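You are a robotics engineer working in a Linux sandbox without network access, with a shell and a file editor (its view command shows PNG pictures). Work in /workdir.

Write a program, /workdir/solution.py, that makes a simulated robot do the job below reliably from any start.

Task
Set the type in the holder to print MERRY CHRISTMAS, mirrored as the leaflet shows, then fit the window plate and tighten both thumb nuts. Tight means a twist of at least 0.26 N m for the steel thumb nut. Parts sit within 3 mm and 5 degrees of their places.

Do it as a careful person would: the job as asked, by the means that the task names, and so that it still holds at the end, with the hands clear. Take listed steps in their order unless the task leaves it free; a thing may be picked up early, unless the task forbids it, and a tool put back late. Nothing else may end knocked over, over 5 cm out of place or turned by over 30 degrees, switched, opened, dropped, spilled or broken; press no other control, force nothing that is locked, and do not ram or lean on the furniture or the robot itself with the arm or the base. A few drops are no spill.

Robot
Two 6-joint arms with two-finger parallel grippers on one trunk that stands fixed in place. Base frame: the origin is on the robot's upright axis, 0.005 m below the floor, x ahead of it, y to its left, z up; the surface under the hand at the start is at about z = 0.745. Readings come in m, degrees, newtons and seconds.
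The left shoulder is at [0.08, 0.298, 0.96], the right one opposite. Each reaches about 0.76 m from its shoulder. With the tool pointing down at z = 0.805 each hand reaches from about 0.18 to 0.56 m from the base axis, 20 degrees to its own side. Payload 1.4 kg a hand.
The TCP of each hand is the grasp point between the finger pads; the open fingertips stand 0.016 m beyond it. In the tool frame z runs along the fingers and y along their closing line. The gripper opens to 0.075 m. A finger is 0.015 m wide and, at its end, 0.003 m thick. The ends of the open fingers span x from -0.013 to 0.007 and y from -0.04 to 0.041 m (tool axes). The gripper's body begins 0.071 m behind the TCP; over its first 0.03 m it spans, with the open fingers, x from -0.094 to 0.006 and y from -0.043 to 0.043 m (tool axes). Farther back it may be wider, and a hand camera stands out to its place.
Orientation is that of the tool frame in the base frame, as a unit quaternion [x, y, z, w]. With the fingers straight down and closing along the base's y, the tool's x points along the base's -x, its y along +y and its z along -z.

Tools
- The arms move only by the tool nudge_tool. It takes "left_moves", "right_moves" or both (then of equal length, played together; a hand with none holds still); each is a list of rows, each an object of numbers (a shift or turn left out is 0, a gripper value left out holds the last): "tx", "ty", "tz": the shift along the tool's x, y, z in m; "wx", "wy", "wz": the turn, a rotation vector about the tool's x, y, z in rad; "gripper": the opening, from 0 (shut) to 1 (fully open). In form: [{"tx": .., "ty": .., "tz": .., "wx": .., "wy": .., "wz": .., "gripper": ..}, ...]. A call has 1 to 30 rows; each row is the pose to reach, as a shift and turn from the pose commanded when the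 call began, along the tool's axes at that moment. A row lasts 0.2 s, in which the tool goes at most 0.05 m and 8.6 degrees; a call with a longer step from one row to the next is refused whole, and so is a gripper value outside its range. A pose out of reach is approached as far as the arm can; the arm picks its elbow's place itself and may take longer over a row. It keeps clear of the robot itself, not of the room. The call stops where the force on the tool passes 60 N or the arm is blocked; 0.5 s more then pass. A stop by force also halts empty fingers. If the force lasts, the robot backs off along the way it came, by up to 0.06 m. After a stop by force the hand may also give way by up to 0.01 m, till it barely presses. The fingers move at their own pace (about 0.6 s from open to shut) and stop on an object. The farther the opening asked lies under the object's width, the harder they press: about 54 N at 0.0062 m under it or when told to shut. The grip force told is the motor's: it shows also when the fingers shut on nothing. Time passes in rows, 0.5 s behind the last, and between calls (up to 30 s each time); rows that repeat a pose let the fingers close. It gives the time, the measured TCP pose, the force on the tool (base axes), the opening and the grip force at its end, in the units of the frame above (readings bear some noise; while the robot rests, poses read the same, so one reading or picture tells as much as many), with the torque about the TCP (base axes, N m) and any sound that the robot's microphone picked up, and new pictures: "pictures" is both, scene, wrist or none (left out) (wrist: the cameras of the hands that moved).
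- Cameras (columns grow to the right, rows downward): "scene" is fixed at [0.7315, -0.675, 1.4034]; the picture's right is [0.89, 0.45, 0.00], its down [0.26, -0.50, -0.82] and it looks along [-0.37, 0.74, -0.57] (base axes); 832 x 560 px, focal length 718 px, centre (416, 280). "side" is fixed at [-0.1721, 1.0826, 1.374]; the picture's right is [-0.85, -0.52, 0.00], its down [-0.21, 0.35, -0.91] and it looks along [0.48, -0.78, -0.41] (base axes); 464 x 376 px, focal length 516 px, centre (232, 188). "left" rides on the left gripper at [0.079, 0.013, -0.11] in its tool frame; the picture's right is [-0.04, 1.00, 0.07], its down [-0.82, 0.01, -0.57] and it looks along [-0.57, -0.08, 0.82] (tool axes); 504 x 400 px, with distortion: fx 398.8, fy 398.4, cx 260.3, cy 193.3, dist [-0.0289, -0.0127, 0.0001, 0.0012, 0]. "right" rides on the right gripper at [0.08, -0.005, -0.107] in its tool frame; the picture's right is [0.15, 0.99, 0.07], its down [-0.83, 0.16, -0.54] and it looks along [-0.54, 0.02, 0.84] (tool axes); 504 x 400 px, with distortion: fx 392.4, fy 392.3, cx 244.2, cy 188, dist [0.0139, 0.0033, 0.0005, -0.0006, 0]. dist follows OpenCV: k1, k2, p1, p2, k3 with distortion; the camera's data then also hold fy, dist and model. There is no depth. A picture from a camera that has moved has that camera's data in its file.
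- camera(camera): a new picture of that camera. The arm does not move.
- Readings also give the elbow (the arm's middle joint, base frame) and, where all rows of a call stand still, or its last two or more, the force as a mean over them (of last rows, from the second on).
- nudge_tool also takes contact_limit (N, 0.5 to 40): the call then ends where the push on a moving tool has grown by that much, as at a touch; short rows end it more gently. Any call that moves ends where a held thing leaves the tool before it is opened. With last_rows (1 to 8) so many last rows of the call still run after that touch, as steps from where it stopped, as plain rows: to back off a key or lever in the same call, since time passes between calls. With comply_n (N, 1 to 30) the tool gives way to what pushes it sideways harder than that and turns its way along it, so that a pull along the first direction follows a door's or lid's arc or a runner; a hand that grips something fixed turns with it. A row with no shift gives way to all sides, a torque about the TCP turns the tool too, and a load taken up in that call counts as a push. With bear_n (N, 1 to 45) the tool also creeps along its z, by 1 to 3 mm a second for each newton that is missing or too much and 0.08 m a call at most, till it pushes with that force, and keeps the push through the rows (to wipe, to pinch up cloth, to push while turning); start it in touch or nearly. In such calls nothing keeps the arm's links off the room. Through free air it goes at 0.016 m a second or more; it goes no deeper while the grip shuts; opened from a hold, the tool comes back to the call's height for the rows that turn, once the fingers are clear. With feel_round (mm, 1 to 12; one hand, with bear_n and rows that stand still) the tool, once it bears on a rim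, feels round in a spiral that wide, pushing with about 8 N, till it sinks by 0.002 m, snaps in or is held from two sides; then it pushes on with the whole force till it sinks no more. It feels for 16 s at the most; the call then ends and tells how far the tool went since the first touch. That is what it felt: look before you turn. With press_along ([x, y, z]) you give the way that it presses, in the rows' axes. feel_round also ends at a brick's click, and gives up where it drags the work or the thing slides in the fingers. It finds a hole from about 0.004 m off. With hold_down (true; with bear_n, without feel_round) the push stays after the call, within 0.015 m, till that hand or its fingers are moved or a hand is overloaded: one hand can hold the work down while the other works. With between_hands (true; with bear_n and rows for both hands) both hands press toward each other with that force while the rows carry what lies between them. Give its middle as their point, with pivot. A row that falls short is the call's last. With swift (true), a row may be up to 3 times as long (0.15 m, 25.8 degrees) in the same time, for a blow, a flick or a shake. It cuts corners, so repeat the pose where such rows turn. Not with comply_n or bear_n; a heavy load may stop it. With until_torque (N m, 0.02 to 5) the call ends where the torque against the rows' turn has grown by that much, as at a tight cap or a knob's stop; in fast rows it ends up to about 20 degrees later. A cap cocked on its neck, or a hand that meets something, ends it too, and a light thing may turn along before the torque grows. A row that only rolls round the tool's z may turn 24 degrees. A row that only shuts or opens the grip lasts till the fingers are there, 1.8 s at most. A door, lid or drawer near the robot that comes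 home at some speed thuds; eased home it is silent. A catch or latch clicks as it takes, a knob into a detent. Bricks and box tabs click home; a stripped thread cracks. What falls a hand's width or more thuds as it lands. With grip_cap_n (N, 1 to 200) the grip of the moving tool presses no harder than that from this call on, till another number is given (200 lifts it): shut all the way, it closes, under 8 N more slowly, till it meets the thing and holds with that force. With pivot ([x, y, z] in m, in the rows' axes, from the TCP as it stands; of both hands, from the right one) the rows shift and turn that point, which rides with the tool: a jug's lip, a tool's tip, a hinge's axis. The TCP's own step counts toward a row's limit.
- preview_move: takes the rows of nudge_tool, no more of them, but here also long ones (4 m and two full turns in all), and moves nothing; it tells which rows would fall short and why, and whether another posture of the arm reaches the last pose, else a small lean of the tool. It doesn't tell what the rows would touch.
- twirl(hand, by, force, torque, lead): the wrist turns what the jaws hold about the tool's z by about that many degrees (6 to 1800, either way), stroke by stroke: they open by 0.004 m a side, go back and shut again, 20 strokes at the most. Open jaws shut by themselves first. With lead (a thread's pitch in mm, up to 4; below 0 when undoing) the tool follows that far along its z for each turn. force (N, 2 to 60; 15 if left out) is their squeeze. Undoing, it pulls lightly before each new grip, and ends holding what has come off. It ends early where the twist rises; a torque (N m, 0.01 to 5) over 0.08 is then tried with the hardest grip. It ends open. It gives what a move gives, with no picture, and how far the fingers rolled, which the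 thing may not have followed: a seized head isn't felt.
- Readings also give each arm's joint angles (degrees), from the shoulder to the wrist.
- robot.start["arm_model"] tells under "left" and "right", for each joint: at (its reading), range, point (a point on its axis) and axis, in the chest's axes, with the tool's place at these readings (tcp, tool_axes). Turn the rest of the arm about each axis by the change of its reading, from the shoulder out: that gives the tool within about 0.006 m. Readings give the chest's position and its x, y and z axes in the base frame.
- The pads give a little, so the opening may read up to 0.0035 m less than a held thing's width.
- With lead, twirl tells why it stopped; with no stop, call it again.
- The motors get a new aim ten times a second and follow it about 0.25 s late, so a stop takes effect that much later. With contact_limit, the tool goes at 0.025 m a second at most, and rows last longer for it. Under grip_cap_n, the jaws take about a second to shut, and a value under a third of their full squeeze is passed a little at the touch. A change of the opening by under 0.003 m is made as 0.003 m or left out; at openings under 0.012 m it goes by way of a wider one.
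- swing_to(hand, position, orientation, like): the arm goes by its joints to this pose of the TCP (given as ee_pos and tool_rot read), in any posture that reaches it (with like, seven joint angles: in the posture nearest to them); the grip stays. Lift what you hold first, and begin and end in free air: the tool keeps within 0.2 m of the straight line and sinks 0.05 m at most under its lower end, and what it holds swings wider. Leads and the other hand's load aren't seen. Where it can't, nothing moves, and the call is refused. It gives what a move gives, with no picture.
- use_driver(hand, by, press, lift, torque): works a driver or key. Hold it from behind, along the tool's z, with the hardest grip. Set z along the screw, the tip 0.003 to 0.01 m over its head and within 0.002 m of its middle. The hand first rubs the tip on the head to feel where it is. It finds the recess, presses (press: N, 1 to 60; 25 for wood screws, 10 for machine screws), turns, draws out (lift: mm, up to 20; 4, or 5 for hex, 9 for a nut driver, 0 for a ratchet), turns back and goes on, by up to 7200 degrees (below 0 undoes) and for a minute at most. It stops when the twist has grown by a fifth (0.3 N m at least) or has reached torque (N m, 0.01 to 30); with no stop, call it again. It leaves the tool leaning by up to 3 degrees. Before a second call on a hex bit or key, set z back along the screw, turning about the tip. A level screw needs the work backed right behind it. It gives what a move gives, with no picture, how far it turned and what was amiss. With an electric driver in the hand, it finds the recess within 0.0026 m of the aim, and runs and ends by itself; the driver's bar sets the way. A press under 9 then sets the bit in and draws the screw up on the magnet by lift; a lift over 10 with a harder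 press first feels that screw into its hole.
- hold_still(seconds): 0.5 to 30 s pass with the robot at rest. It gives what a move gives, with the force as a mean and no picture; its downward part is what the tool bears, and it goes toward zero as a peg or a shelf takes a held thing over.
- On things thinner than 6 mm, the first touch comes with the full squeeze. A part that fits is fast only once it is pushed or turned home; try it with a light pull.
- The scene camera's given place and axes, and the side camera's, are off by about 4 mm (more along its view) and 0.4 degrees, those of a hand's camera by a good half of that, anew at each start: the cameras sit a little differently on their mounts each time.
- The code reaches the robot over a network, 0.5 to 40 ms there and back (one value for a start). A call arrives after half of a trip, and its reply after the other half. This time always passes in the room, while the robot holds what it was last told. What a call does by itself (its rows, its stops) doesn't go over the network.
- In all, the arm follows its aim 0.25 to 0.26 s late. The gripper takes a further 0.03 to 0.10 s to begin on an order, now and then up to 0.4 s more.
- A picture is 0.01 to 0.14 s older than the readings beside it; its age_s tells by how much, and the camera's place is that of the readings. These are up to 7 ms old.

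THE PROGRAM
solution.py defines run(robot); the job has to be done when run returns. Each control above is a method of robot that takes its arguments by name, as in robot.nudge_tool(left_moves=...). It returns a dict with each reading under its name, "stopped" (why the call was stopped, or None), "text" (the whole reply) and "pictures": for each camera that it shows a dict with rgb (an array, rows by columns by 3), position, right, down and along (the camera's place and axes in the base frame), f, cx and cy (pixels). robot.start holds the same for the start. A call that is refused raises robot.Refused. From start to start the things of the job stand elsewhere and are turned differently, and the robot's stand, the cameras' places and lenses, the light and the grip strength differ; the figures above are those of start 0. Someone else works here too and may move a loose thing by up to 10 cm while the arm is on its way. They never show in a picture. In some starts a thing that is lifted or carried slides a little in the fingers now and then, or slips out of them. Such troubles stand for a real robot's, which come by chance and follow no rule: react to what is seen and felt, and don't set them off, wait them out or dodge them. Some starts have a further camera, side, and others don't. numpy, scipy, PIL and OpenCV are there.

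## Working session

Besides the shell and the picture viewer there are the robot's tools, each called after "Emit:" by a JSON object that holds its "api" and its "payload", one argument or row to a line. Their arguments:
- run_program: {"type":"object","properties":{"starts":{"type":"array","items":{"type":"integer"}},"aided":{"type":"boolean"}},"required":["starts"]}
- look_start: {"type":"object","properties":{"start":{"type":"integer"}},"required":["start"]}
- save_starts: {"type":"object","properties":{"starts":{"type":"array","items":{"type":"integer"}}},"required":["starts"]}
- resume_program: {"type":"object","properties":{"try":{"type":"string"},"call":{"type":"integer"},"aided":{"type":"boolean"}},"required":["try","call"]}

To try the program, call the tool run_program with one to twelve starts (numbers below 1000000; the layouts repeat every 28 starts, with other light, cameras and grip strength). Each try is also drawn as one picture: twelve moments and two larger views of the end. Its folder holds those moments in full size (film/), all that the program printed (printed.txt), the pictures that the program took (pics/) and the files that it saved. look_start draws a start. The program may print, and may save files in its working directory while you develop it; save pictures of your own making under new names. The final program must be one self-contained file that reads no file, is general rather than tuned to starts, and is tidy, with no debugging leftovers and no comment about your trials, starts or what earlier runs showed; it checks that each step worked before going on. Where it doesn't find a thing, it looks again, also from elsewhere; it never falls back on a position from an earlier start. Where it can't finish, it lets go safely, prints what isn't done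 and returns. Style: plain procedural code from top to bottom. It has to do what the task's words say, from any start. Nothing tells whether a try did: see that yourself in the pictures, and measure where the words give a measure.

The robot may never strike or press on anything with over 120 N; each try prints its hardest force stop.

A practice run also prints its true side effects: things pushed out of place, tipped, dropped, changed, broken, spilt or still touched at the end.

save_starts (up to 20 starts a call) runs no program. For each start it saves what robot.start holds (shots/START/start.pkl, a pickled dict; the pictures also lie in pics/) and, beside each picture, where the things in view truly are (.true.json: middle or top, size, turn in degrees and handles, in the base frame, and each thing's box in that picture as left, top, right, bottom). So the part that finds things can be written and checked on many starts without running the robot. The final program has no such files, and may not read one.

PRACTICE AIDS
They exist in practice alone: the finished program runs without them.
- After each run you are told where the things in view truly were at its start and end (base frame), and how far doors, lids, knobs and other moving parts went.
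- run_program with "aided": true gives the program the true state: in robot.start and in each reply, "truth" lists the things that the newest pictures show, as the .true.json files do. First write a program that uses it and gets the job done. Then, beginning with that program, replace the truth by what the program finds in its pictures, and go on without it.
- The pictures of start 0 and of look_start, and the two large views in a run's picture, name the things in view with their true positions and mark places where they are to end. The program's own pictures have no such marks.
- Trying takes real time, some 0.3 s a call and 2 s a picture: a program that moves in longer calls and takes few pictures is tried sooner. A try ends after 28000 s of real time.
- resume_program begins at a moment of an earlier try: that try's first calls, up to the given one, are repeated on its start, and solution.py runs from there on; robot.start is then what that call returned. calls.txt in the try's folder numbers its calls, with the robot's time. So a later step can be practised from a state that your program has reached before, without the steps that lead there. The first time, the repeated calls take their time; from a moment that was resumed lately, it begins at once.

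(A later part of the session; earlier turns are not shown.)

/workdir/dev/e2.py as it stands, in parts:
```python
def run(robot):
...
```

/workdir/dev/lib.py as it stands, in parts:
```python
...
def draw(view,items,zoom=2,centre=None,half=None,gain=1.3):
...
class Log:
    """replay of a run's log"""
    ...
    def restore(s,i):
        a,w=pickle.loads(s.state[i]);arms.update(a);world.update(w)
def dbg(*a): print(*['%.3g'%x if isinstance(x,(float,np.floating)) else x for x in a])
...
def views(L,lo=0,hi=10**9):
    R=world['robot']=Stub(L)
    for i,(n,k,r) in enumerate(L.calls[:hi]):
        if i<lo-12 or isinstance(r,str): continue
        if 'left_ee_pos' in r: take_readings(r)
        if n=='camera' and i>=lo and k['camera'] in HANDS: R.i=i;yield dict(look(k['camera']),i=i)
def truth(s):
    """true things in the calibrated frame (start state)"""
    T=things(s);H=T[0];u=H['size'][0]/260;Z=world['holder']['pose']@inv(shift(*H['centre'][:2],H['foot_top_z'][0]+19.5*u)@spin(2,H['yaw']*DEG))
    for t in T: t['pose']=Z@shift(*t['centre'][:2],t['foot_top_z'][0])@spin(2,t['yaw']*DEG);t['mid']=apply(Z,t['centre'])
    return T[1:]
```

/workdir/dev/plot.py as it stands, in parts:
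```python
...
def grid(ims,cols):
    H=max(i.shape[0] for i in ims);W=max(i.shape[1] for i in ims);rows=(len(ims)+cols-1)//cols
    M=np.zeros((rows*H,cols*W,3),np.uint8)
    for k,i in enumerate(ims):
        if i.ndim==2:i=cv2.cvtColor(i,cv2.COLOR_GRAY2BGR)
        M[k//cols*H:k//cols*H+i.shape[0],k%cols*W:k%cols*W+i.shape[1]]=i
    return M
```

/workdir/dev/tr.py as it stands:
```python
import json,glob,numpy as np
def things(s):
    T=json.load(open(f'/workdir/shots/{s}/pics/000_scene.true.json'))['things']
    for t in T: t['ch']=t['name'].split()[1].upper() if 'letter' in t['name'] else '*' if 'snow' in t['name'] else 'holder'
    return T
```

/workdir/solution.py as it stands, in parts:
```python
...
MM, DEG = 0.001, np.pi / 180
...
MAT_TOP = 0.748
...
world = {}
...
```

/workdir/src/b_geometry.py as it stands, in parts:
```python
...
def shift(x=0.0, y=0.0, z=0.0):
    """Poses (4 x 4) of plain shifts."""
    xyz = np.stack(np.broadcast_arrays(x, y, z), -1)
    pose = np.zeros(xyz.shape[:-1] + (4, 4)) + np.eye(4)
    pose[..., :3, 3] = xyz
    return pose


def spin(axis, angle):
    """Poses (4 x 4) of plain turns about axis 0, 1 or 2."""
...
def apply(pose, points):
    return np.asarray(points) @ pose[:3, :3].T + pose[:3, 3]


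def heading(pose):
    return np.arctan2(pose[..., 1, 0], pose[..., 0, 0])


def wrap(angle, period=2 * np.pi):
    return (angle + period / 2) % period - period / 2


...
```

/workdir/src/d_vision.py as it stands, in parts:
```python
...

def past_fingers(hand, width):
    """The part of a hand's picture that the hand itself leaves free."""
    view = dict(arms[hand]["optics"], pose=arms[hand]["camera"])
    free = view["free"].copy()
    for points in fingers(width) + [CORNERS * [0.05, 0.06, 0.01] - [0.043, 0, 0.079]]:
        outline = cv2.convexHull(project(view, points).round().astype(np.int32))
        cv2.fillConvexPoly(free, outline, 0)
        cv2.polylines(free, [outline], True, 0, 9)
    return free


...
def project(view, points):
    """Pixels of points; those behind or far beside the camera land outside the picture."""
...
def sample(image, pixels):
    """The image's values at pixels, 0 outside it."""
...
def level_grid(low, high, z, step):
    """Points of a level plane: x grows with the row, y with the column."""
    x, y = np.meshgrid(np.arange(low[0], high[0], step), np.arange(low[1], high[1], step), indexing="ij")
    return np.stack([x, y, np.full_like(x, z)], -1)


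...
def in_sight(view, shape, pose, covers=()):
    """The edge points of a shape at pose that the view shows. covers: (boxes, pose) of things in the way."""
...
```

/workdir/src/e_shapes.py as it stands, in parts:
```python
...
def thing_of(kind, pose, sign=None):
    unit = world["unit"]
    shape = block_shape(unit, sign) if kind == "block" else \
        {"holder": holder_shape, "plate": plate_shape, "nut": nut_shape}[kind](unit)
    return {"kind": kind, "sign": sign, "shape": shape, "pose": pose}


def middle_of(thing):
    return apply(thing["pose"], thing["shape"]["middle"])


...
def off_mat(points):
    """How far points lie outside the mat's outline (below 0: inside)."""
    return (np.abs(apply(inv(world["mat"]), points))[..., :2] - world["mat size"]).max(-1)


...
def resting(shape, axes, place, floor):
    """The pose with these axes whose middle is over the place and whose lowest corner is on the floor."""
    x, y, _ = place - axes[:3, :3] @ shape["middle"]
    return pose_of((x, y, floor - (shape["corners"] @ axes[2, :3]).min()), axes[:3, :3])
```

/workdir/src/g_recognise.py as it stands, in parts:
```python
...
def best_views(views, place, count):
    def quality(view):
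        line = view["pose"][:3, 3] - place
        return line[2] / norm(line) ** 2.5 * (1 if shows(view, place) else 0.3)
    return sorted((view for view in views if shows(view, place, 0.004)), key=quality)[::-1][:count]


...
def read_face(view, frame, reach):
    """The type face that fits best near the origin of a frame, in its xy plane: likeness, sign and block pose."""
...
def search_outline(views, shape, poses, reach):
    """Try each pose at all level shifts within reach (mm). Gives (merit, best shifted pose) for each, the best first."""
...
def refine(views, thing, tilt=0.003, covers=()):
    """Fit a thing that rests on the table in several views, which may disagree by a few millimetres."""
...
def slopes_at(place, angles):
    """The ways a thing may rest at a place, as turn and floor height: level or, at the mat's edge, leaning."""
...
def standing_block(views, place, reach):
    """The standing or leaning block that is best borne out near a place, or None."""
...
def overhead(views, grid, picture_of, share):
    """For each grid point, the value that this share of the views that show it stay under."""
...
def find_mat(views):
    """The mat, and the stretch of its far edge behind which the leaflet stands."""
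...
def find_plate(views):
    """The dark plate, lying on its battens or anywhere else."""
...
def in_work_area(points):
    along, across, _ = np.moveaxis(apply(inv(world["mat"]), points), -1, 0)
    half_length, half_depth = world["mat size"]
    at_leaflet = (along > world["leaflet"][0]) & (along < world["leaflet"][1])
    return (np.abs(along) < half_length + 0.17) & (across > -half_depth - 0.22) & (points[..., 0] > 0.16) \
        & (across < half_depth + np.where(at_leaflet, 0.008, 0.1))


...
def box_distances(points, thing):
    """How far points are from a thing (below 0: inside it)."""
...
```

```bash
cd /workdir && cat src/g_recognise.py src/h_survey.py; for f in build lib logwrap g1 e2 mont; do echo "#### $f"; cat dev/$f.py; done
```

```text
# ---------------------------------------------------------------- recognising things

def shows(view, place, size=0.014):
    return sample(view["free"], project(view, place + CORNERS * size)).min() > 0.99


def best_views(views, place, count):
    def quality(view):
        line = view["pose"][:3, 3] - place
        return line[2] / norm(line) ** 2.5 * (1 if shows(view, place) else 0.3)
    return sorted((view for view in views if shows(view, place, 0.004)), key=quality)[::-1][:count]


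def evened(rows):
    rows = rows - rows.mean(-1, keepdims=True)
    return rows / (norm(rows, axis=-1, keepdims=True) + 1e-6)


DISC = np.hypot(*np.mgrid[-8:9, -8:9]) < 8.6


@functools.cache
def face_patterns():
    """Every type face at every turn of 6 degrees, one pixel to the unit, rows along x."""
    names, patterns = list(itertools.product(FACES, np.arange(0, 360, 6) * DEG)), []
    soft = {sign: cv2.GaussianBlur(np.float32(ink(sign)), (0, 0), 8) for sign in FACES}
    for sign, yaw in names:
        patterns.append(-sample(soft[sign], apply(spin(2, -yaw), level_grid((-8, -8), (9, 9), 0, 1.0)[DISC])[:, :2] * 10 + 100))
    return names, evened(np.array(patterns))


def read_face(view, frame, reach):
    """The type face that fits best near the origin of a frame, in its xy plane: likeness, sign and block pose."""
    unit, (names, patterns) = world["unit"], face_patterns()
    size = round(reach / unit) + 8
    grid = level_grid((-size, -size), (size + 1, size + 1), 0, 1.0) * unit
    windows = sliding_window_view(sample(view["rgb"], project(view, apply(frame, grid)))[..., 0], DISC.shape)[..., DISC]
    contrast = np.minimum(windows.std(-1) / (0.13 * windows.mean(-1) + 1), 1)
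    likeness = (evened(windows) * contrast[..., None]).reshape(-1, DISC.sum()) @ patterns.T
    where, which = np.unravel_index(likeness.argmax(), likeness.shape)
    (x, y, _), (sign, yaw) = grid[8:-8, 8:-8].reshape(-1, 3)[where], names[which]
    return likeness.max(), sign, frame @ shift(x, y, -FACE_HEIGHT * unit) @ spin(2, yaw)


def search_outline(views, shape, poses, reach):
    """Try each pose at all level shifts within reach (mm). Gives (merit, best shifted pose) for each, the best first."""
    centre, size = apply(poses[0], shape["middle"]), reach + 45
    grid = centre + level_grid((-size, -size), (size + 1, size + 1), 0, 1.0) * MM
    angles = np.arange(12) * 15 * DEG
    totals, counts = np.zeros((len(poses), 2 * reach + 1, 2 * reach + 1)), np.full(len(poses), 15)
    for view in views:
        eye, pixels = view["pose"][:3, 3], project(view, grid)
        maps = edge_merit(view, pixels, np.c_[np.cos(angles), np.sin(angles)][:, None, None], False)
        windows = sliding_window_view(maps, totals.shape[1:], axis=(1, 2))
        for k, pose in enumerate(poses):
            points, _, normals = edge_pixels(view, in_sight(view, shape, pose), pose)
            level = eye + (points - eye) * ((centre[2] - eye[2]) / (points[:, 2:] - eye[2]))
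            row, column = np.clip(np.round((level - centre)[:, :2] / MM).astype(int) + 45, 0, 90).T
            direction = np.round(np.arctan2(normals[:, 1], normals[:, 0]) / angles[1]).astype(int) % 12
            totals[k] += cv2.dilate(windows[direction, row, column].sum(0), np.ones((3, 3)))
            counts[k] += len(points)
    shifts = square_shifts(reach * MM, MM)
    found = [(total.max() / count, shift(*shifts[cv2.blur(total, (3, 3)).argmax()]) @ pose)
             for total, count, pose in zip(totals, counts, poses)]
    return sorted(found, key=lambda one: -one[0])


def refine(views, thing, tilt=0.003, covers=()):
    """Fit a thing that rests on the table in several views, which may disagree by a few millimetres."""
    shape, pose, shifts = thing["shape"], thing["pose"], square_shifts(0.003, 0.00075)
    for reaches in ((3, 2), (2, 1.5)):
        own = np.array([shifts[merits([view], shape, pose, shifts, covers).argmax()] for view in views])
        pose, shifts = shift(*own.mean(0)) @ pose, square_shifts(0.0006, 0.0003)
        views = [dict(view, pose=shift(*own.mean(0) - move) @ view["pose"]) for view, move in zip(views, own)]
        pose = fit(views, shape, pose, (0.005, 0.005, 0.0002 + tilt / 100, tilt, tilt, 0.1), reaches, covers)[0]
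    return dict(thing, pose=pose, merit=merit(views, shape, pose, covers))


def slopes_at(place, angles):
    """The ways a thing may rest at a place, as turn and floor height: level or, at the mat's edge, leaning."""
    if abs(off_mat(place)) > 0.028:
        return [(np.eye(4), floor_at(place))]
    outward = (off_mat(place + MM * np.eye(3)) - off_mat(place)) / MM
    return [(np.eye(4), MAT_TOP), (np.eye(4), TABLE_TOP)] + \
        [(pose_of(np.zeros(3), turn(np.cross(UP, outward) * angle * DEG)), TABLE_TOP) for angle in angles]


def standing_block(views, place, reach):
    """The standing or leaning block that is best borne out near a place, or None."""
    guesses = []
    for slope, floor in slopes_at(place, (24,)):
        top = floor + world["unit"] * (FACE_HEIGHT if slope[2, 2] == 1 else 31)
        readings = [read_face(view, shift(place[0], place[1], top) @ slope, reach) for view in views]
        for sign in {sign for likeness, sign, _ in readings if likeness > 0.7}:
            likeness, _, pose = max((reading for reading in readings if reading[1] == sign), key=lambda one: one[0])
            block = refine(views, thing_of("block", pose, sign), 0.003 if slope[2, 2] == 1 else 0.1)
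            guesses.append(dict(block, likeness=likeness))
    return max(guesses, key=lambda block: block["merit"] + block["likeness"] / 2, default=None)


def identify(views, place, reach=0.016):
    """The block or nut that is best borne out near a place, with its merit."""
    block = standing_block(views, place, reach)
    if block and block["likeness"] > 0.86 and block["merit"] > 0.45:
        return block
    guesses = [dict(block, merit=block["merit"] - 0.1)] if block else []
    yaws = np.arange(0, 360, 12) * DEG
    for kind, lies in (("nut", [np.eye(4)]), ("block", spin(2, yaws) @ spin(1, 90 * DEG)),
                       ("block", spin(2, yaws) @ spin(0, 98 * DEG))):
        shape = thing_of(kind, None)["shape"]
        poses = [resting(shape, slope @ lie, place, floor) for slope, floor in slopes_at(place, (20,)) for lie in lies]
        for _, pose in search_outline(views, shape, poses, round(reach / MM))[:3]:
            guesses.append(refine(views, thing_of(kind, pose), 0.1 if abs(off_mat(place)) < 0.028 else 0.003))
        if kind == "nut" and max(guess["merit"] for guess in guesses) > 0.65:
            break
    return max(guesses, key=lambda thing: thing["merit"])


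def overhead(views, grid, picture_of, share):
    """For each grid point, the value that this share of the views that show it stay under."""
    layers = []
    for view in views:
        lines, pixels = view["pose"][:3, 3] - grid, project(view, grid)
        good = (sample(view["free"], pixels) > 0.99) & (norm(lines, axis=-1) < 1.9 * lines[..., 2])
        layers.append(np.where(good, sample(picture_of(view), pixels), np.inf))
    layers = np.sort(layers, axis=0)
    rank = (share * (np.isfinite(layers).sum(0) - 1)).astype(int)
    return np.nan_to_num(np.take_along_axis(layers, rank[None], 0)[0], posinf=np.nan)


def largest_oblong(mask, grid):
    """Pose (x along the long side, toward the robot's right) and half size of the largest patch of a mask."""
    outlines = cv2.findContours(cv2.morphologyEx(np.uint8(mask), cv2.MORPH_OPEN, np.ones((3, 3))),
                                cv2.RETR_EXTERNAL, cv2.CHAIN_APPROX_NONE)[0]
    if not outlines:
        raise Unfinished("the mat was not found")
    column, row = max(outlines, key=cv2.contourArea)[:, 0].T
    (x, y), size, angle = cv2.minAreaRect(np.float32(grid[row, column, :2] / MM))
    yaw = wrap((angle + 90 * (size[0] > size[1])) * DEG, np.pi) - np.pi / 2
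    return shift(x * MM, y * MM, grid[0, 0, 2]) @ spin(2, yaw), np.sort(size)[::-1] * MM / 2


def find_mat(views):
    """The mat, and the stretch of its far edge behind which the leaflet stands."""
    grid = level_grid((0.2, -0.65), (0.9, 0.65), MAT_TOP, 0.003)
    tint = overhead(views, grid, lambda view: redness(view["rgb"]), 0.5)
    green, other = np.nanpercentile(tint, (10, 70))
    world["mat"], world["mat size"] = largest_oblong(tint < 0.6 * green + 0.4 * other, grid)
    along = np.arange(-0.4, 0.4, 0.005)
    strip = apply(world["mat"], level_grid((-0.4, 0.025), (0.4, 0.06), 0, 0.005) + [0, world["mat size"][1], 0])
    blue = np.nan_to_num(overhead(views, strip, lambda view: view["rgb"][..., 2] / (view["rgb"][..., 1] + 10), 0.5)).max(1)
    white = along[cv2.medianBlur(np.float32(blue), 5)[:, 0] > 0.87 * np.percentile(blue, 90)]
    world["leaflet"] = (white.min() - 0.01, white.max() + 0.01) if len(white) else (-0.4, 0.4)


def find_plate(views):
    """The dark plate, lying on its battens or anywhere else."""
    unit, grid = world["unit"], level_grid((0.15, -0.55), (0.85, 0.55), MAT_TOP + 0.01, 0.004)
    light = overhead(views, grid, lambda view: view["rgb"].max(2) / np.median(view["rgb"][:150].max(2)), 0.5)
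    dark = np.float32((light < 0.55) & in_work_area(grid))
    patch, shape, spots = level_grid((-0.16, -0.16), (0.161, 0.161), 0, 0.004), plate_shape(unit), []
    for yaw in np.arange(0, 180, 4) * DEG:
        x, y, _ = np.abs(apply(spin(2, -yaw), patch)).transpose(2, 0, 1) / unit
        inside = np.float32((x < 98) & (y < 40) | (x < 134) & (y < 17))
        score = cv2.filter2D(dark, -1, inside / inside.sum())
        spots.append((score.max(), shift(*grid.reshape(-1, 3)[score.argmax()]) @ spin(2, yaw)))
    guess = max(spots, key=lambda spot: spot[0])[1]
    views = sorted(views, key=lambda view: -len(in_sight(view, shape, guess)) / norm((view["pose"] - guess)[:3, 3]) ** 2)[:6]
    spread = (0.01, 0.01, 0.005, 0.03, 0.03, 0.1)
    poses = [fit(views, shape, guess @ spin(2, yaw), spread, (10, 6, 4, 3, 2))[0] for yaw in (0, np.pi)]
    plates = [dict(thing_of("plate", pose), merit=merit(views, shape, pose)) for pose in poses]
    return max(plates, key=lambda plate: plate["merit"])


def in_work_area(points):
    along, across, _ = np.moveaxis(apply(inv(world["mat"]), points), -1, 0)
    half_length, half_depth = world["mat size"]
    at_leaflet = (along > world["leaflet"][0]) & (along < world["leaflet"][1])
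    return (np.abs(along) < half_length + 0.17) & (across > -half_depth - 0.22) & (points[..., 0] > 0.16) \
        & (across < half_depth + np.where(at_leaflet, 0.008, 0.1))


def clutter(view):
    """Where a picture has edges of several directions close together; the mat's fine lines do not count."""
    red = np.log(cv2.GaussianBlur(cv2.morphologyEx(view["rgb"][..., 0], cv2.MORPH_OPEN, np.ones((4, 4))), (0, 0), 1) + 40)
    du, dv = cv2.Sobel(red, -1, 1, 0) / 8, cv2.Sobel(red, -1, 0, 1) / 8
    size = np.hypot(du, dv) + 1e-6
    weight = np.clip(size / 0.01 - 0.7, 0, 2) / size ** 2
    uu, uv, vv = (cv2.GaussianBlur(a * b * weight, (0, 0), 7) for a, b in ((du, du), (du, dv), (dv, dv)))
    return (uu + vv) / 2 - np.hypot((uu - vv) / 2, uv)


def box_distances(points, thing):
    """How far points are from a thing (below 0: inside it)."""
    local, nearest = apply(inv(thing["pose"]), points), np.inf
    for low, high in thing["shape"]["boxes"]:
        beyond = np.maximum(low - local, local - high)
        nearest = np.minimum(nearest, norm(np.maximum(beyond, 0), axis=-1) + np.minimum(beyond.max(-1), 0))
    return nearest


def unexplained_places(views, low, high):
    """Places between two corners where something small lies that is not among the known things."""
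    grid = level_grid(low, high, MAT_TOP + 0.012, 0.004)
    busy = np.nan_to_num(overhead(views, grid, clutter, 0.3)) * in_work_area(grid)
    for thing in world["things"]:
        busy[box_distances(grid, thing) < (0.006 if thing["kind"] in ("block", "nut") else 0.012)] = 0
    busy = cv2.GaussianBlur(busy, (0, 0), 1)
    while busy.max() > 0.04:
        place = grid.reshape(-1, 3)[busy.argmax()]
        dbg("  place", place[:2] / MM, busy.max())
        busy[norm(grid - place, axis=2) < 0.022] = 0
        if all(box_distances(place, thing) > 0.011 for thing in world["things"]):
            yield place


# ---------------------------------------------------------------- surveying the table

def covering_poses(targets, distance, times):
    """Tool poses of each hand from which every target point is seen so many times."""
    options = []
    for hand in HANDS:
        arm = arms[hand]
        free = cv2.erode(past_fingers(hand, FULL_OPENING), np.ones((33, 33)))
        own = targets[targets[:, 1] * SIDE[hand] > -0.05]
        for aim in own[::1 + len(own) // 60]:
            for pose in viewpoints(hand, aim, [distance], np.arange(0, 31, 10) * DEG, np.arange(-90, 91, 45) * DEG)[0]:
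                camera = pose @ arm["camera"]
                lines = camera[:3, 3] - targets
                shown = (sample(free, project(dict(arm["optics"], pose=camera), targets)) > 0.99) \
                    & (norm(lines, axis=1) < np.minimum(1.3 * distance, 1.6 * lines[:, 2]))
                if pose[0, 3] < world["back"] - 0.13:
                    options.append((hand, pose, camera[:3, 3], shown))
    chosen, need = {hand: [] for hand in HANDS}, np.full(len(targets), times)
    while options:
        hand, pose, eye, shown = max(options, key=lambda option: (need[option[3]] ** 2).sum())
        if (need[shown] ** 2).sum() < 1 + len(targets) / 100:
            break
        chosen[hand].append(pose)
        need = np.maximum(need - shown, 0)
        options = [option for option in options if norm(option[2] - eye) > 0.05]
    return chosen


def tour(hand, poses):
    """Take a picture from each of the poses, the nearest first."""
    poses = list(poses)
    while poses:
        work_with(hand)
        poses.sort(key=lambda pose: -norm(offset(pose, tool(hand)) * np.repeat((3, 1), 3)))
        travel(hand, poses.pop(), FULL_OPENING)
        yield look(hand)


#### build
"""build.py [final] [extra.py] [state=RUN:CALL]"""
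import sys,glob,re,pickle,base64,zlib
s=''.join(open(f).read() for f in sorted(glob.glob('/workdir/src/*.py')))
if 'final' in sys.argv:
    s=re.sub(r'^ *(dbg|mark)\(.*\n','',s,flags=re.M).rstrip()+'\n'
else:
    for a in sys.argv[1:]:
        if a.startswith('state='):
            r,c=a[6:].split(':');st=pickle.load(open(f'/workdir/runs/{r}/log.pkl','rb'))[2][int(c)]
            s+=f'''
def restore(robot):
    import pickle,base64,zlib
    a,w=pickle.loads(zlib.decompress(base64.b64decode({base64.b64encode(zlib.compress(st))!r})))
    arms.update(a);world.update(w);world['robot']=robot
'''
        else: s+=open(a).read()
    s+=open('/workdir/dev/logwrap.py').read()
compile(s,'solution.py','exec');open('/workdir/solution.py','w').write(s);print(len(s.splitlines()),'lines')
#### lib
import os;os.environ['OMP_NUM_THREADS']=os.environ['OPENBLAS_NUM_THREADS']='1'
import glob,sys,pickle,time
for _f in sorted(glob.glob('/workdir/src/*.py')): exec(compile(open(_f).read(),_f,'exec'))
from plot import panel,grid
from tr import things
np.set_printoptions(precision=2,suppress=True,linewidth=170)
def oldviews(s):
    import gridfit
    M,log=gridfit.load(f'/workdir/runs/007_start{s}/log.pkl');P=pickle.load(open(f'/workdir/dev/P{s}.pkl','rb'));V=[]
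    for i,(t,R) in P.items():
        v=view_of(log[i]['pictures'][log[i]['h']],pose_of(t,R));v['hand']=log[i]['h'];v['log']=log[i];V.append(v)
    return V
def draw(view,items,zoom=2,centre=None,half=None,gain=1.3):
    im=view['rgb'];o=np.zeros(2)
    if centre is not None:
        c=project(view,np.array(centre,float)).round();o=c-half;im=cv2.getRectSubPix(im.astype(np.uint8),(2*half+1,2*half+1),tuple(map(float,c)))
    im=cv2.convertScaleAbs(cv2.resize(im,None,fx=zoom,fy=zoom,interpolation=cv2.INTER_CUBIC).clip(0,255),alpha=gain)[...,::-1].copy()
    for k,(sh,pose,*cov) in enumerate(items):
        e=in_sight(view,sh,pose,*cov)
        for p in (project(view,apply(pose,e[:,:3]))-o+.5)*zoom-.5: cv2.circle(im,tuple((p*16).round().astype(int).tolist()),14,[(0,255,0),(255,0,255),(0,255,255),(255,255,0)][k%4],-1,cv2.LINE_AA,4)
    return im
class Log:
    """replay of a run's log"""
    def __init__(s,run):
        if not os.path.isdir(f'/workdir/runs/{run}'): run=os.path.basename(sorted(glob.glob(f'/workdir/runs/*_start{run}'))[-1])
        s.run=run;s.start,s.calls,s.state=pickle.load(open(f'/workdir/runs/{run}/log.pkl','rb'))
    def pic(s,i):
        (h,p),=s.calls[i][2]['pictures'].items();return h,dict(p,rgb=cv2.imdecode(p['rgb'],1))
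    def restore(s,i):
        a,w=pickle.loads(s.state[i]);arms.update(a);world.update(w)
def dbg(*a): print(*['%.3g'%x if isinstance(x,(float,np.floating)) else x for x in a])
def mark(*a): pass
class Stub:
    def __init__(s,L): s.L=L;s.start=dict(L.start,pictures={k:dict(p,rgb=cv2.imdecode(p['rgb'],1)) for k,p in L.start['pictures'].items()})
    def swing_to(s,**k): return s.start
    hold_still=nudge_tool=swing_to
    def camera(s,camera): return {'pictures':dict([s.L.pic(s.i)])}
def views(L,lo=0,hi=10**9):
    R=world['robot']=Stub(L)
    for i,(n,k,r) in enumerate(L.calls[:hi]):
        if i<lo-12 or isinstance(r,str): continue
        if 'left_ee_pos' in r: take_readings(r)
        if n=='camera' and i>=lo and k['camera'] in HANDS: R.i=i;yield dict(look(k['camera']),i=i)
def truth(s):
    """true things in the calibrated frame (start state)"""
    T=things(s);H=T[0];u=H['size'][0]/260;Z=world['holder']['pose']@inv(shift(*H['centre'][:2],H['foot_top_z'][0]+19.5*u)@spin(2,H['yaw']*DEG))
    for t in T: t['pose']=Z@shift(*t['centre'][:2],t['foot_top_z'][0])@spin(2,t['yaw']*DEG);t['mid']=apply(Z,t['centre'])
    return T[1:]
#### logwrap

# ---- development logging
import pickle as _pk, time as _tm, traceback as _tb, builtins as _bi
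_LOG=[];_TXT=[];_STATE={}
def dbg(*a):
    with np.printoptions(precision=2,suppress=True,linewidth=200):
        _TXT.append('[%d] '%len(_LOG)+' '.join('%.3g'%x if isinstance(x,(float,np.floating)) else str(x) for x in a))
class _Rec:
    def __init__(s,r): s._r=r;s.start=r.start;s.Refused=r.Refused
    def __getattr__(s,n):
        def f(**k):
            try: r=getattr(s._r,n)(**k)
            except s._r.Refused as e:
                _LOG.append((n,k,str(e)));dbg('REFUSED',n,e);raise
            _LOG.append((n,k,_pack(r)))
            if r.get('stopped'): dbg('STOPPED',r['stopped'])
            odd={a:b for a,b in r.items() if not a.startswith(('left_','right_','chest','left joints allow','right joints allow')) and a not in('stopped','text','pictures','clock','taken','truth')}
            if odd: dbg('SAID',n,odd)
            return r
        return f
def _pack(r):
    d={a:b for a,b in r.items() if a not in('text','pictures')}
    d['pictures']={k:dict(c,rgb=cv2.imencode('.png',c['rgb'])[1]) for k,c in r.get('pictures',{}).items()}
    return d
def mark(name):
    _STATE[len(_LOG)]=_pk.dumps((arms,{k:v for k,v in world.items() if k not in('robot','views')}));dbg('MARK',name)
_run=run
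def run(robot):
    t=_tm.time();c=_tm.process_time()
    try: _run(_Rec(robot))
    except Exception: dbg(_tb.format_exc());_bi.print(_tb.format_exc()[-300:])
    _bi.print('real %.0f cpu %.0f'%(_tm.time()-t,_tm.process_time()-c))
    _pk.dump((_pack(robot.start),_LOG,_STATE),open('log.pkl','wb'));open('dbg.txt','w').write('\n'.join(_TXT)+'\n')
#### g1
from lib import *
_d=[]
import lib;lib.dbg=lambda *a:_d.append(a)
ims=[]
for r in sys.argv[1:]:
    L=Log(r);s=int(L.run.split('start')[1]);k=sorted(L.state);L.restore(k[-1]);V=list(views(L,k[1],k[2]));t=time.time()
    find_mat(V);t1=time.time();P=find_plate(V);t2=time.time()
    print(s,'mat',world['mat'][:2,3],'%.1f'%(heading(world['mat'])/DEG),world['mat size']*1000,np.array(world['leaflet']),'plate',P['pose'][:3,3]*1000,'%.0f %.2f'%(heading(P['pose'])/DEG,P['merit']),'t %.1f %.1f'%(t1-t,t2-t1))
    world['things']=[thing_of('holder',world['holder']['pose']),P];T=truth(s);good=[];junk=[]
    for p in unexplained_places(V,(.16,-.56),(.85,.56)):
        W=best_views(V,p,3)
        if not W: continue
        b=identify(W,p);m=middle_of(b);tt=min(T,key=lambda t:norm(t['mid']-m),default=None);ok=tt and norm(tt['mid']-m)<.015
        tilt=np.arccos(b['pose'][2,2])/DEG
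        if b['merit']>.3: world['things'].append(b)
        if ok: T=[t for t in T if t is not tt]
        if ok and b['sign']==tt['ch'] and tt['tilt']<2 and tilt<3 and abs(wrap(heading(b['pose'])-heading(tt['pose']),np.pi if tt['ch'] in 'HIS*' else 2*np.pi))<.1: good.append((_d[-1][2],b['merit'],b['likeness']));continue
        if not ok and b['merit']<.3: junk.append((_d[-1][2],b['merit']));continue
        print('  ',(p[:2]*1000).round(),'busy %.2f'%_d[-1][2],b['kind'],b['sign'],'m %.2f l %.2f tilt %.0f yaw %.0f'%(b['merit'],b.get('likeness',0),tilt,heading(b['pose'])/DEG),'| %s %s %.0f d%.0f'%(tt['ch'],tt['tilt'],heading(tt['pose'])/DEG,norm(tt['mid']-m)*1000) if ok else '')
        if not b['sign'] or tilt>3: ims.append(draw(W[0],[(b['shape'],b['pose'])],2.5,m,30))
    print('  good',len(good),np.min(good,0),'junk',len(junk),np.max(junk+[(0,0)],0),'missed',[(t['ch'],t['tilt'],t['mid']) for t in T],'t %.1f'%(time.time()-t2))
cv2.imwrite('../v/a.jpg',grid(ims,10))
#### e2
def run(robot):
    wake(robot)
    for h in HANDS: calibrate(h);mark('cal')
    world['back']=world['holder']['pose'][0,3]+.19
    G=level_grid((0.18,-0.52),(world['back']+.03,0.521),MAT_TOP+.01,.04).reshape(-1,3)
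    P=covering_poses(G,.31,2);dbg({h:len(p) for h,p in P.items()})
    for h in HANDS[::-1]:
        for v in tour(h,P[h]): pass
    mark('survey')
    T=robot.start['truth'];T=T['things'] if isinstance(T,dict) else T;H=T[0]
    Z=world['holder']['pose']@inv(shift(*H['centre'])@spin(2,H['yaw']*DEG))
    for h in HANDS:
        P=[]
        for t in T[1:]:
            c=apply(Z,t['centre'])
            if c[1]*SIDE[h]<0: continue
            for yaw in((0,) if t['tilt']<3 else(-80,0,80)):
                p=viewpoints(h,c,[.21,.24],np.array([0,10,20,30,40])*DEG,[yaw*DEG])[0]
                if len(p): P.append(p[0])
        for v in tour(h,P): pass
    mark('close')
#### mont
import sys,cv2,numpy as np,os
# mont.py out cols scale files...
out,cols,sc=sys.argv[1],int(sys.argv[2]),float(sys.argv[3])
ims=[]
for f in sys.argv[4:]:
    im=cv2.imread(f);im=cv2.resize(im,None,fx=sc,fy=sc,interpolation=cv2.INTER_CUBIC if sc>1 else cv2.INTER_AREA)
    cv2.putText(im,os.path.basename(f)[:-4],(3,14),0,0.5,(0,255,255),1);ims.append(im)
H=max(i.shape[0] for i in ims);W=max(i.shape[1] for i in ims)
rows=(len(ims)+cols-1)//cols
M=np.zeros((rows*H,cols*W,3),np.uint8)
for k,i in enumerate(ims): M[k//cols*H:k//cols*H+i.shape[0],k%cols*W:k%cols*W+i.shape[1]]=i
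cv2.imwrite(out,M,[cv2.IMWRITE_JPEG_QUALITY,93])
```

View /workdir/start0/pics/000_scene.png

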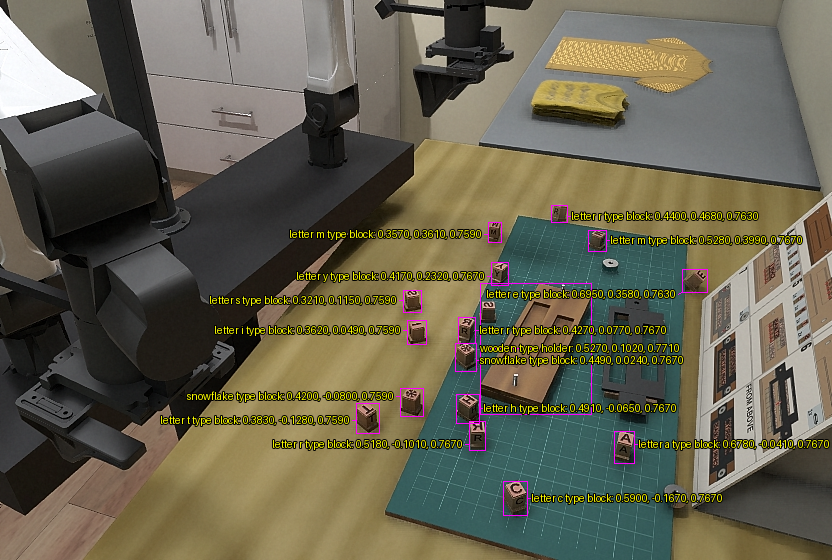

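```bash
cd /workdir/dev && cat > g2.py <<'E'
from lib import *
import lib;lib.dbg=lambda *a:0
ims=[]
for r in sys.argv[1:]:
    L=Log(r);s=int(L.run.split('start')[1]);k=sorted(L.state);L.restore(k[-1]);V=list(views(L,k[1],k[2]));C=list(views(L,k[2]))
    find_mat(V)
    for t in truth(s):
        if t['ch']!='*' or t['tilt']>3: continue
        for v in best_views(V,t['mid'],2)+best_views(C,t['mid'],1):
            fr=shift(*t['pose'][:3,3])@shift(0,0,FACE_HEIGHT*world['unit'])
            l,sg,p=read_face(v,fr,.008)
            g=level_grid((-15,-15),(15,15),0,.2)*world['unit']
            im=sample(v['rgb'],project(v,apply(fr,g))).clip(0,255).astype(np.uint8)[...,::-1].copy()
            w=sample(v['rgb'],project(v,apply(p@shift(0,0,FACE_HEIGHT*world['unit']),level_grid((-8,-8),(9,9),0,1.)[DISC]*world['unit'])))[...,0]
            cv2.putText(im,'%s %.2f c%.2f'%(sg,l,w.std()/w.mean()),(2,12),0,.45,(0,255,255));ims.append(im)
cv2.imwrite('../v/a.jpg',grid(ims,9))
E
python g2.py 0 2 13 21
```

```text
(no output)
```

View /workdir/v/a.jpg

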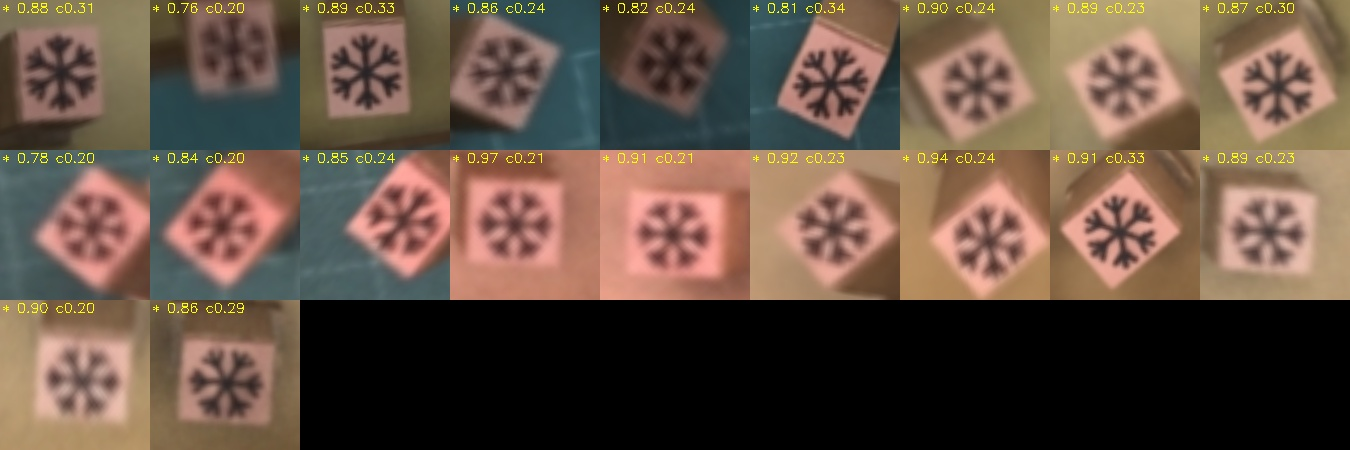

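```bash
cd /workdir && python - <<'E'
import re
p='src/g_recognise.py';s=open(p).read()
a=s.index('def standing_block');b=s.index('def overhead')
s=s[:a]+'''def standing_block(views, place, reach):
    """The standing or leaning block that is clearly borne out near a place, or None."""
    guesses = []
    for slope, floor in slopes_at(place, (24,)):
        top = floor + world["unit"] * (FACE_HEIGHT if slope[2, 2] == 1 else 31)
        readings = [read_face(view, shift(place[0], place[1], top) @ slope, reach) for view in views]
        for sign in {sign for likeness, sign, _ in readings if likeness > 0.74}:
            likeness, _, pose = max((reading for reading in readings if reading[1] == sign), key=lambda one: one[0])
            for yaw in np.arange(3 if sign == "*" else 1) * 60 * DEG:
                block = refine(views, thing_of("block", pose @ spin(2, yaw), sign), 0.003 if slope[2, 2] == 1 else 0.1)
                guesses.append((block["merit"] + likeness + 0.1 * (sign == "*"), block))
    score, block = max((guess for guess in guesses if not overlaps(guess[1])), key=lambda one: one[0], default=(0, None))
    dbg("   standing", score, block and (block["sign"], round(block["merit"], 2)))
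    return block if score > 1.24 else None


def best_resting(views, kind, lies, place, reach):
    """The thing of a kind that is best borne out near a place, lying in one of the given ways."""
    shape, tilt = thing_of(kind, None)["shape"], 0.1 if abs(off_mat(place)) < 0.028 else 0.003
    poses = [resting(shape, slope @ lie, place, floor) for slope, floor in slopes_at(place, (20,)) for lie in lies]
    guesses = [refine(views, thing_of(kind, pose), tilt)
               for _, pose in search_outline(views, shape, poses, round(reach / MM))[:3]]
    return max(guesses, key=lambda thing: thing["merit"])


def identify(views, place, reach):
    """The block or nut that close views show near a place, or None."""
    block = standing_block(views, place, reach)
    if block:
        return block
    nut = best_resting(views, "nut", [np.eye(4)], place, reach)
    dbg("   nut", nut["merit"])
    if nut["merit"] > 0.65 and not overlaps(nut):
        return nut
    yaws = spin(2, np.arange(0, 360, 12) * DEG)
    guesses = [best_resting(views, "block", yaws @ lie, place, reach) for lie in (spin(1, 90 * DEG), spin(0, 98 * DEG))]
    dbg("   lying", [round(guess["merit"], 2) for guess in guesses])
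    guesses = [thing for thing in guesses + [dict(nut, merit=nut["merit"] - 0.1)] if thing["merit"] > 0.4 and not overlaps(thing)]
    return max(guesses, key=lambda thing: thing["merit"], default=None)


'''+s[b:]
a=s.index('def unexplained_places')
s=s[:a]+'''def overlaps(thing):
    return any(box_distances(middle_of(thing), other) < 0.006 for other in world["things"])


def past_things(view):
    """The view without the parts in which known things are."""
    free = view["free"].copy()
    for thing in world["things"]:
        if apply(inv(view["pose"]), middle_of(thing))[2] > 0.05:
            blot(free, project(view, apply(thing["pose"], thing["shape"]["corners"])))
    return dict(view, free=free)


def unexplained_places(views, low, high):
    """Places between two corners where something small lies that is not among the known things, the likeliest first."""
    grid = level_grid(low, high, MAT_TOP + 0.012, 0.004)
    busy = np.nan_to_num(overhead([past_things(view) for view in views], grid, clutter, 0.3)) * in_work_area(grid)
    busy = cv2.GaussianBlur(busy, (0, 0), 1.5)
    peaks = (busy > 0.07) & (busy == cv2.dilate(busy, np.ones((9, 9))))
    dbg("  busy", np.sort(busy[peaks])[::-1])
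    return grid[peaks][np.argsort(-busy[peaks])]


'''
s=s.replace("weight = np.clip(size / 0.01 - 0.7, 0, 2) / size ** 2","weight = np.clip(size / 0.01 - 0.7, 0, 2) * view[\"free\"] / size ** 2")
open(p,'w').write(s)
p='src/d_vision.py';s=open(p).read()
s=s.replace('''def past_fingers(''','''def blot(mask, pixels):
    outline = cv2.convexHull(pixels.round().astype(np.int32))
    cv2.fillConvexPoly(mask, outline, 0)
    cv2.polylines(mask, [outline], True, 0, 9)


def past_fingers(''').replace('''        outline = cv2.convexHull(project(view, points).round().astype(np.int32))
        cv2.fillConvexPoly(free, outline, 0)
        cv2.polylines(free, [outline], True, 0, 9)
''','''        blot(free, project(view, points))
''')
open(p,'w').write(s)
E
cat > dev/g1.py <<'E'
from lib import *
_d=[]
import lib;lib.dbg=lambda *a:_d.append(a)
ims=[]
for r in sys.argv[1:]:
    L=Log(r);s=int(L.run.split('start')[1]);k=sorted(L.state);L.restore(k[-1]);V=list(views(L,k[1],k[2]));t=time.time()
    find_mat(V);P=find_plate(V)
    world['things']=[thing_of('holder',world['holder']['pose']),P];T=truth(s);sc=[];rej=[];wrong=[];done=[]
    for it in range(2):
      for p in unexplained_places(V,(.16,-.56),(.85,.56)):
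        W=best_views(V,p,3)
        if not W or any(norm(p-d)<.008 for d in done): continue
        done.append(p)
        b=standing_block(W,p,.016)
        if not b: rej.append(_d[-1][1]);continue
        sc.append(_d[-1][1]);world['things'].append(b);m=middle_of(b);tt=min(T,key=lambda t:norm(t['mid']-m),default=None);ok=tt and norm(tt['mid']-m)<.008
        tilt=np.arccos(b['pose'][2,2])/DEG
        if ok and b['sign']==tt['ch'] and abs(tt['tilt']-tilt)<8 and abs(wrap(heading(b['pose'])-heading(tt['pose']),np.pi if tt['ch'] in 'HIS*' else 2*np.pi))<.15: T=[t for t in T if t is not tt]
        else: wrong.append((b['sign'],round(tilt),ok and tt['ch']))
    U=unexplained_places(V,(.16,-.56),(.85,.56))
    print(s,'n',len(sc),'min',np.sort(sc)[:2],'rej',np.sort(rej)[::-1][:2],len(rej),'extra',wrong,'missed',[(t['ch'],t['tilt'],int(norm(U[:,:2]-t['mid'][:2],axis=1).argmin()),round(1000*norm(U[:,:2]-t['mid'][:2],axis=1).min())) for t in T],_d[-1][1],'t %.1f'%(time.time()-t))
    for p in U[:8]: ims.append(draw((best_views(V,p,1)+V)[0],[],2,p,30))
    ims+=[ims[0]*0]*(-len(ims)%8)
cv2.imwrite('../v/a.jpg',grid(ims,8))
E
cd dev && python g1.py 0 2 13 21 5 15 20 24
```

```text
0 n 16 min [1.29 1.32] rej [0.94 0.  ] 3 extra [('R', 0, np.False_), ('S', 0, np.False_)] missed [('R', 0, 2, 17)] [0.34 0.26 0.1 ] t 3.2
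2 n 13 min [1.4  1.45] rej [1.07 0.  ] 10 extra [('S', 0, np.False_)] missed [('E', 90, 1, 15), ('*', 90, 4, 16), ('T', 90, 3, 15)] [0.33 0.33 0.33 0.32 0.32 0.26 0.13 0.11 0.08 0.08] t 2.4
13 n 16 min [1.42 1.44] rej [0.96 0.92] 7 extra [('S', 0, np.False_)] missed [] [0.34 0.29 0.19 0.12 0.11 0.07 0.07] t 2.6
21 n 12 min [1.31 1.35] rej [1.16 1.15] 11 extra [('S', 0, np.False_)] missed [('R', 90, 3, 16), ('H', 99, 4, 10), ('R', 99, 0, 4), ('T', 99, 2, 7)] [0.39 0.31 0.31 0.29 0.26 0.25 0.13 0.1  0.09 0.08 0.07] t 2.6
5 n 14 min [1.46 1.48] rej [1.02 1.02] 14 extra [('R', 0, np.False_), ('S', 0, np.False_)] missed [('R', 0, 11, 15), ('Y', 90, 2, 14), ('R', 90, 0, 14)] [0.34 0.31 0.29 0.27 0.25 0.21 0.19 0.18 0.18 0.16 0.12 0.1  0.1  0.07] t 3.0
15 n 15 min [1.46 1.48] rej [1.02 0.  ] 6 extra [('S', 0, np.False_)] missed [('E', 99, 1, 26)] [0.31 0.27 0.24 0.11 0.07 0.07] t 2.7
20 n 14 min [1.36 1.42] rej [1.18 0.95] 10 extra [('S', 0, np.False_)] missed [('*', 90, 3, 11), ('M', 99, 0, 2)] [0.45 0.32 0.31 0.25 0.16 0.13 0.13 0.12 0.08] t 2.8
24 n 14 min [1.31 1.48] rej [1.12 1.03] 8 extra [('S', 0, np.False_)] missed [('R', 90, 1, 13), ('R', 99, 0, 2)] [0.4  0.34 0.26 0.24 0.1  0.1  0.09 0.09] t 2.6
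```

View /workdir/v/a.jpg

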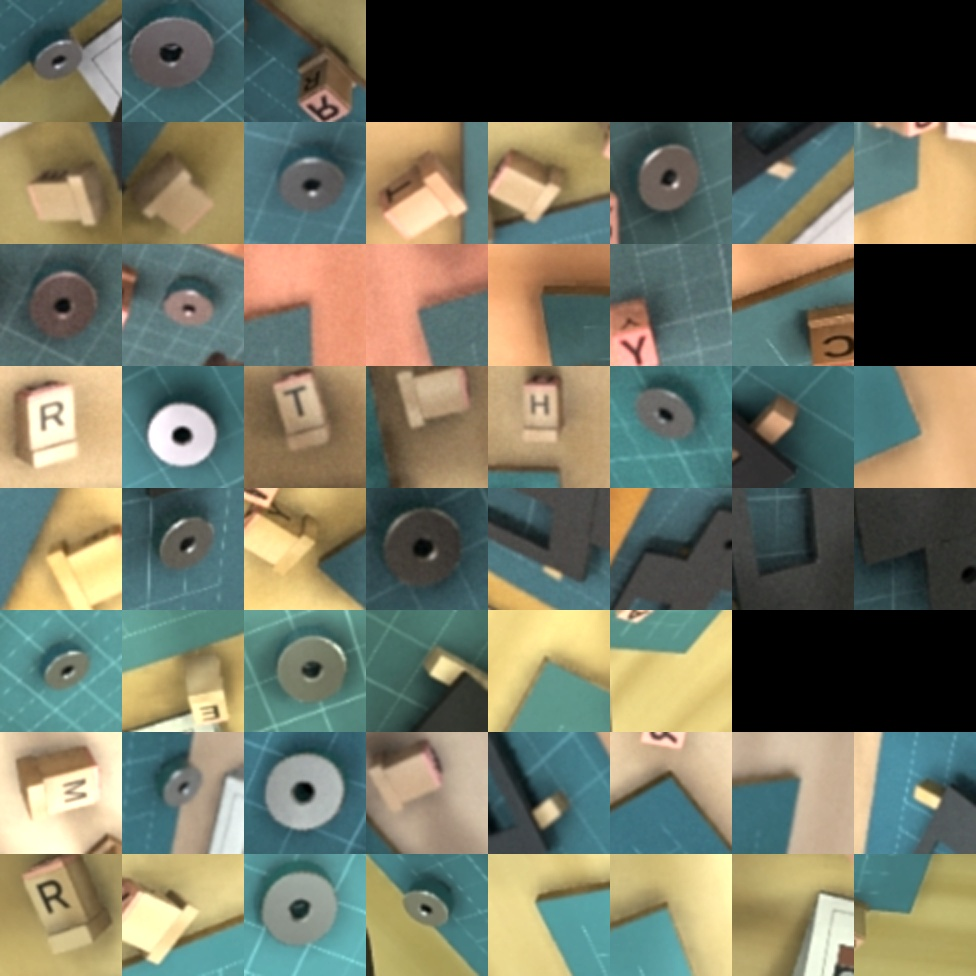

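```bash
cd /workdir/dev && cat > g3.py <<'E'
from lib import *
import lib;lib.dbg=lambda *a:0
ims=[]
for r in sys.argv[1:]:
    L=Log(r);s=int(L.run.split('start')[1]);k=sorted(L.state);L.restore(k[-1]);V=list(views(L,k[1],k[2]));t=time.time()
    find_mat(V);P=find_plate(V);print(s,P['merit'],P['pose'][:3,3]*1000-[0,0,748],P['pose'][:3,2],time.time()-t)
    v=sorted(V,key=lambda view: -len(in_sight(view, P['shape'], P['pose'])))[0]
    ims.append(draw(v,[(P['shape'],P['pose'])],.8))
cv2.imwrite('../v/a.jpg',grid(ims,4))
E
python g3.py 0 2 13 21 5 15 20 24
```

```text
0 0.6004648338767783 [647.65 145.41   5.9 ] [-0.03  0.    1.  ] 0.7104418277740479
2 0.6365571110044336 [657.2  122.64   6.83] [-0.01 -0.02  1.  ] 0.5998079776763916
13 0.627072043645116 [657.25  82.39   4.97] [-0.06 -0.    1.  ] 0.6610894203186035
21 0.6033440245999108 [677.18  10.42  12.62] [ 0.01 -0.    1.  ] 0.7086150646209717
5 0.055630397757108506 [522.66 161.09   9.07] [-0.02  0.02  1.  ] 0.7476596832275391
15 0.6139420252101586 [605.62 132.37   8.2 ] [-0.04 -0.    1.  ] 0.6265256404876709
20 0.5959895416740661 [ 687.5  -148.49    8.79] [-0.01  0.01  1.  ] 0.7772543430328369
24 0.5713660872487724 [651.7  -53.97   7.85] [-0.02  0.03  1.  ] 0.6905531883239746
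```

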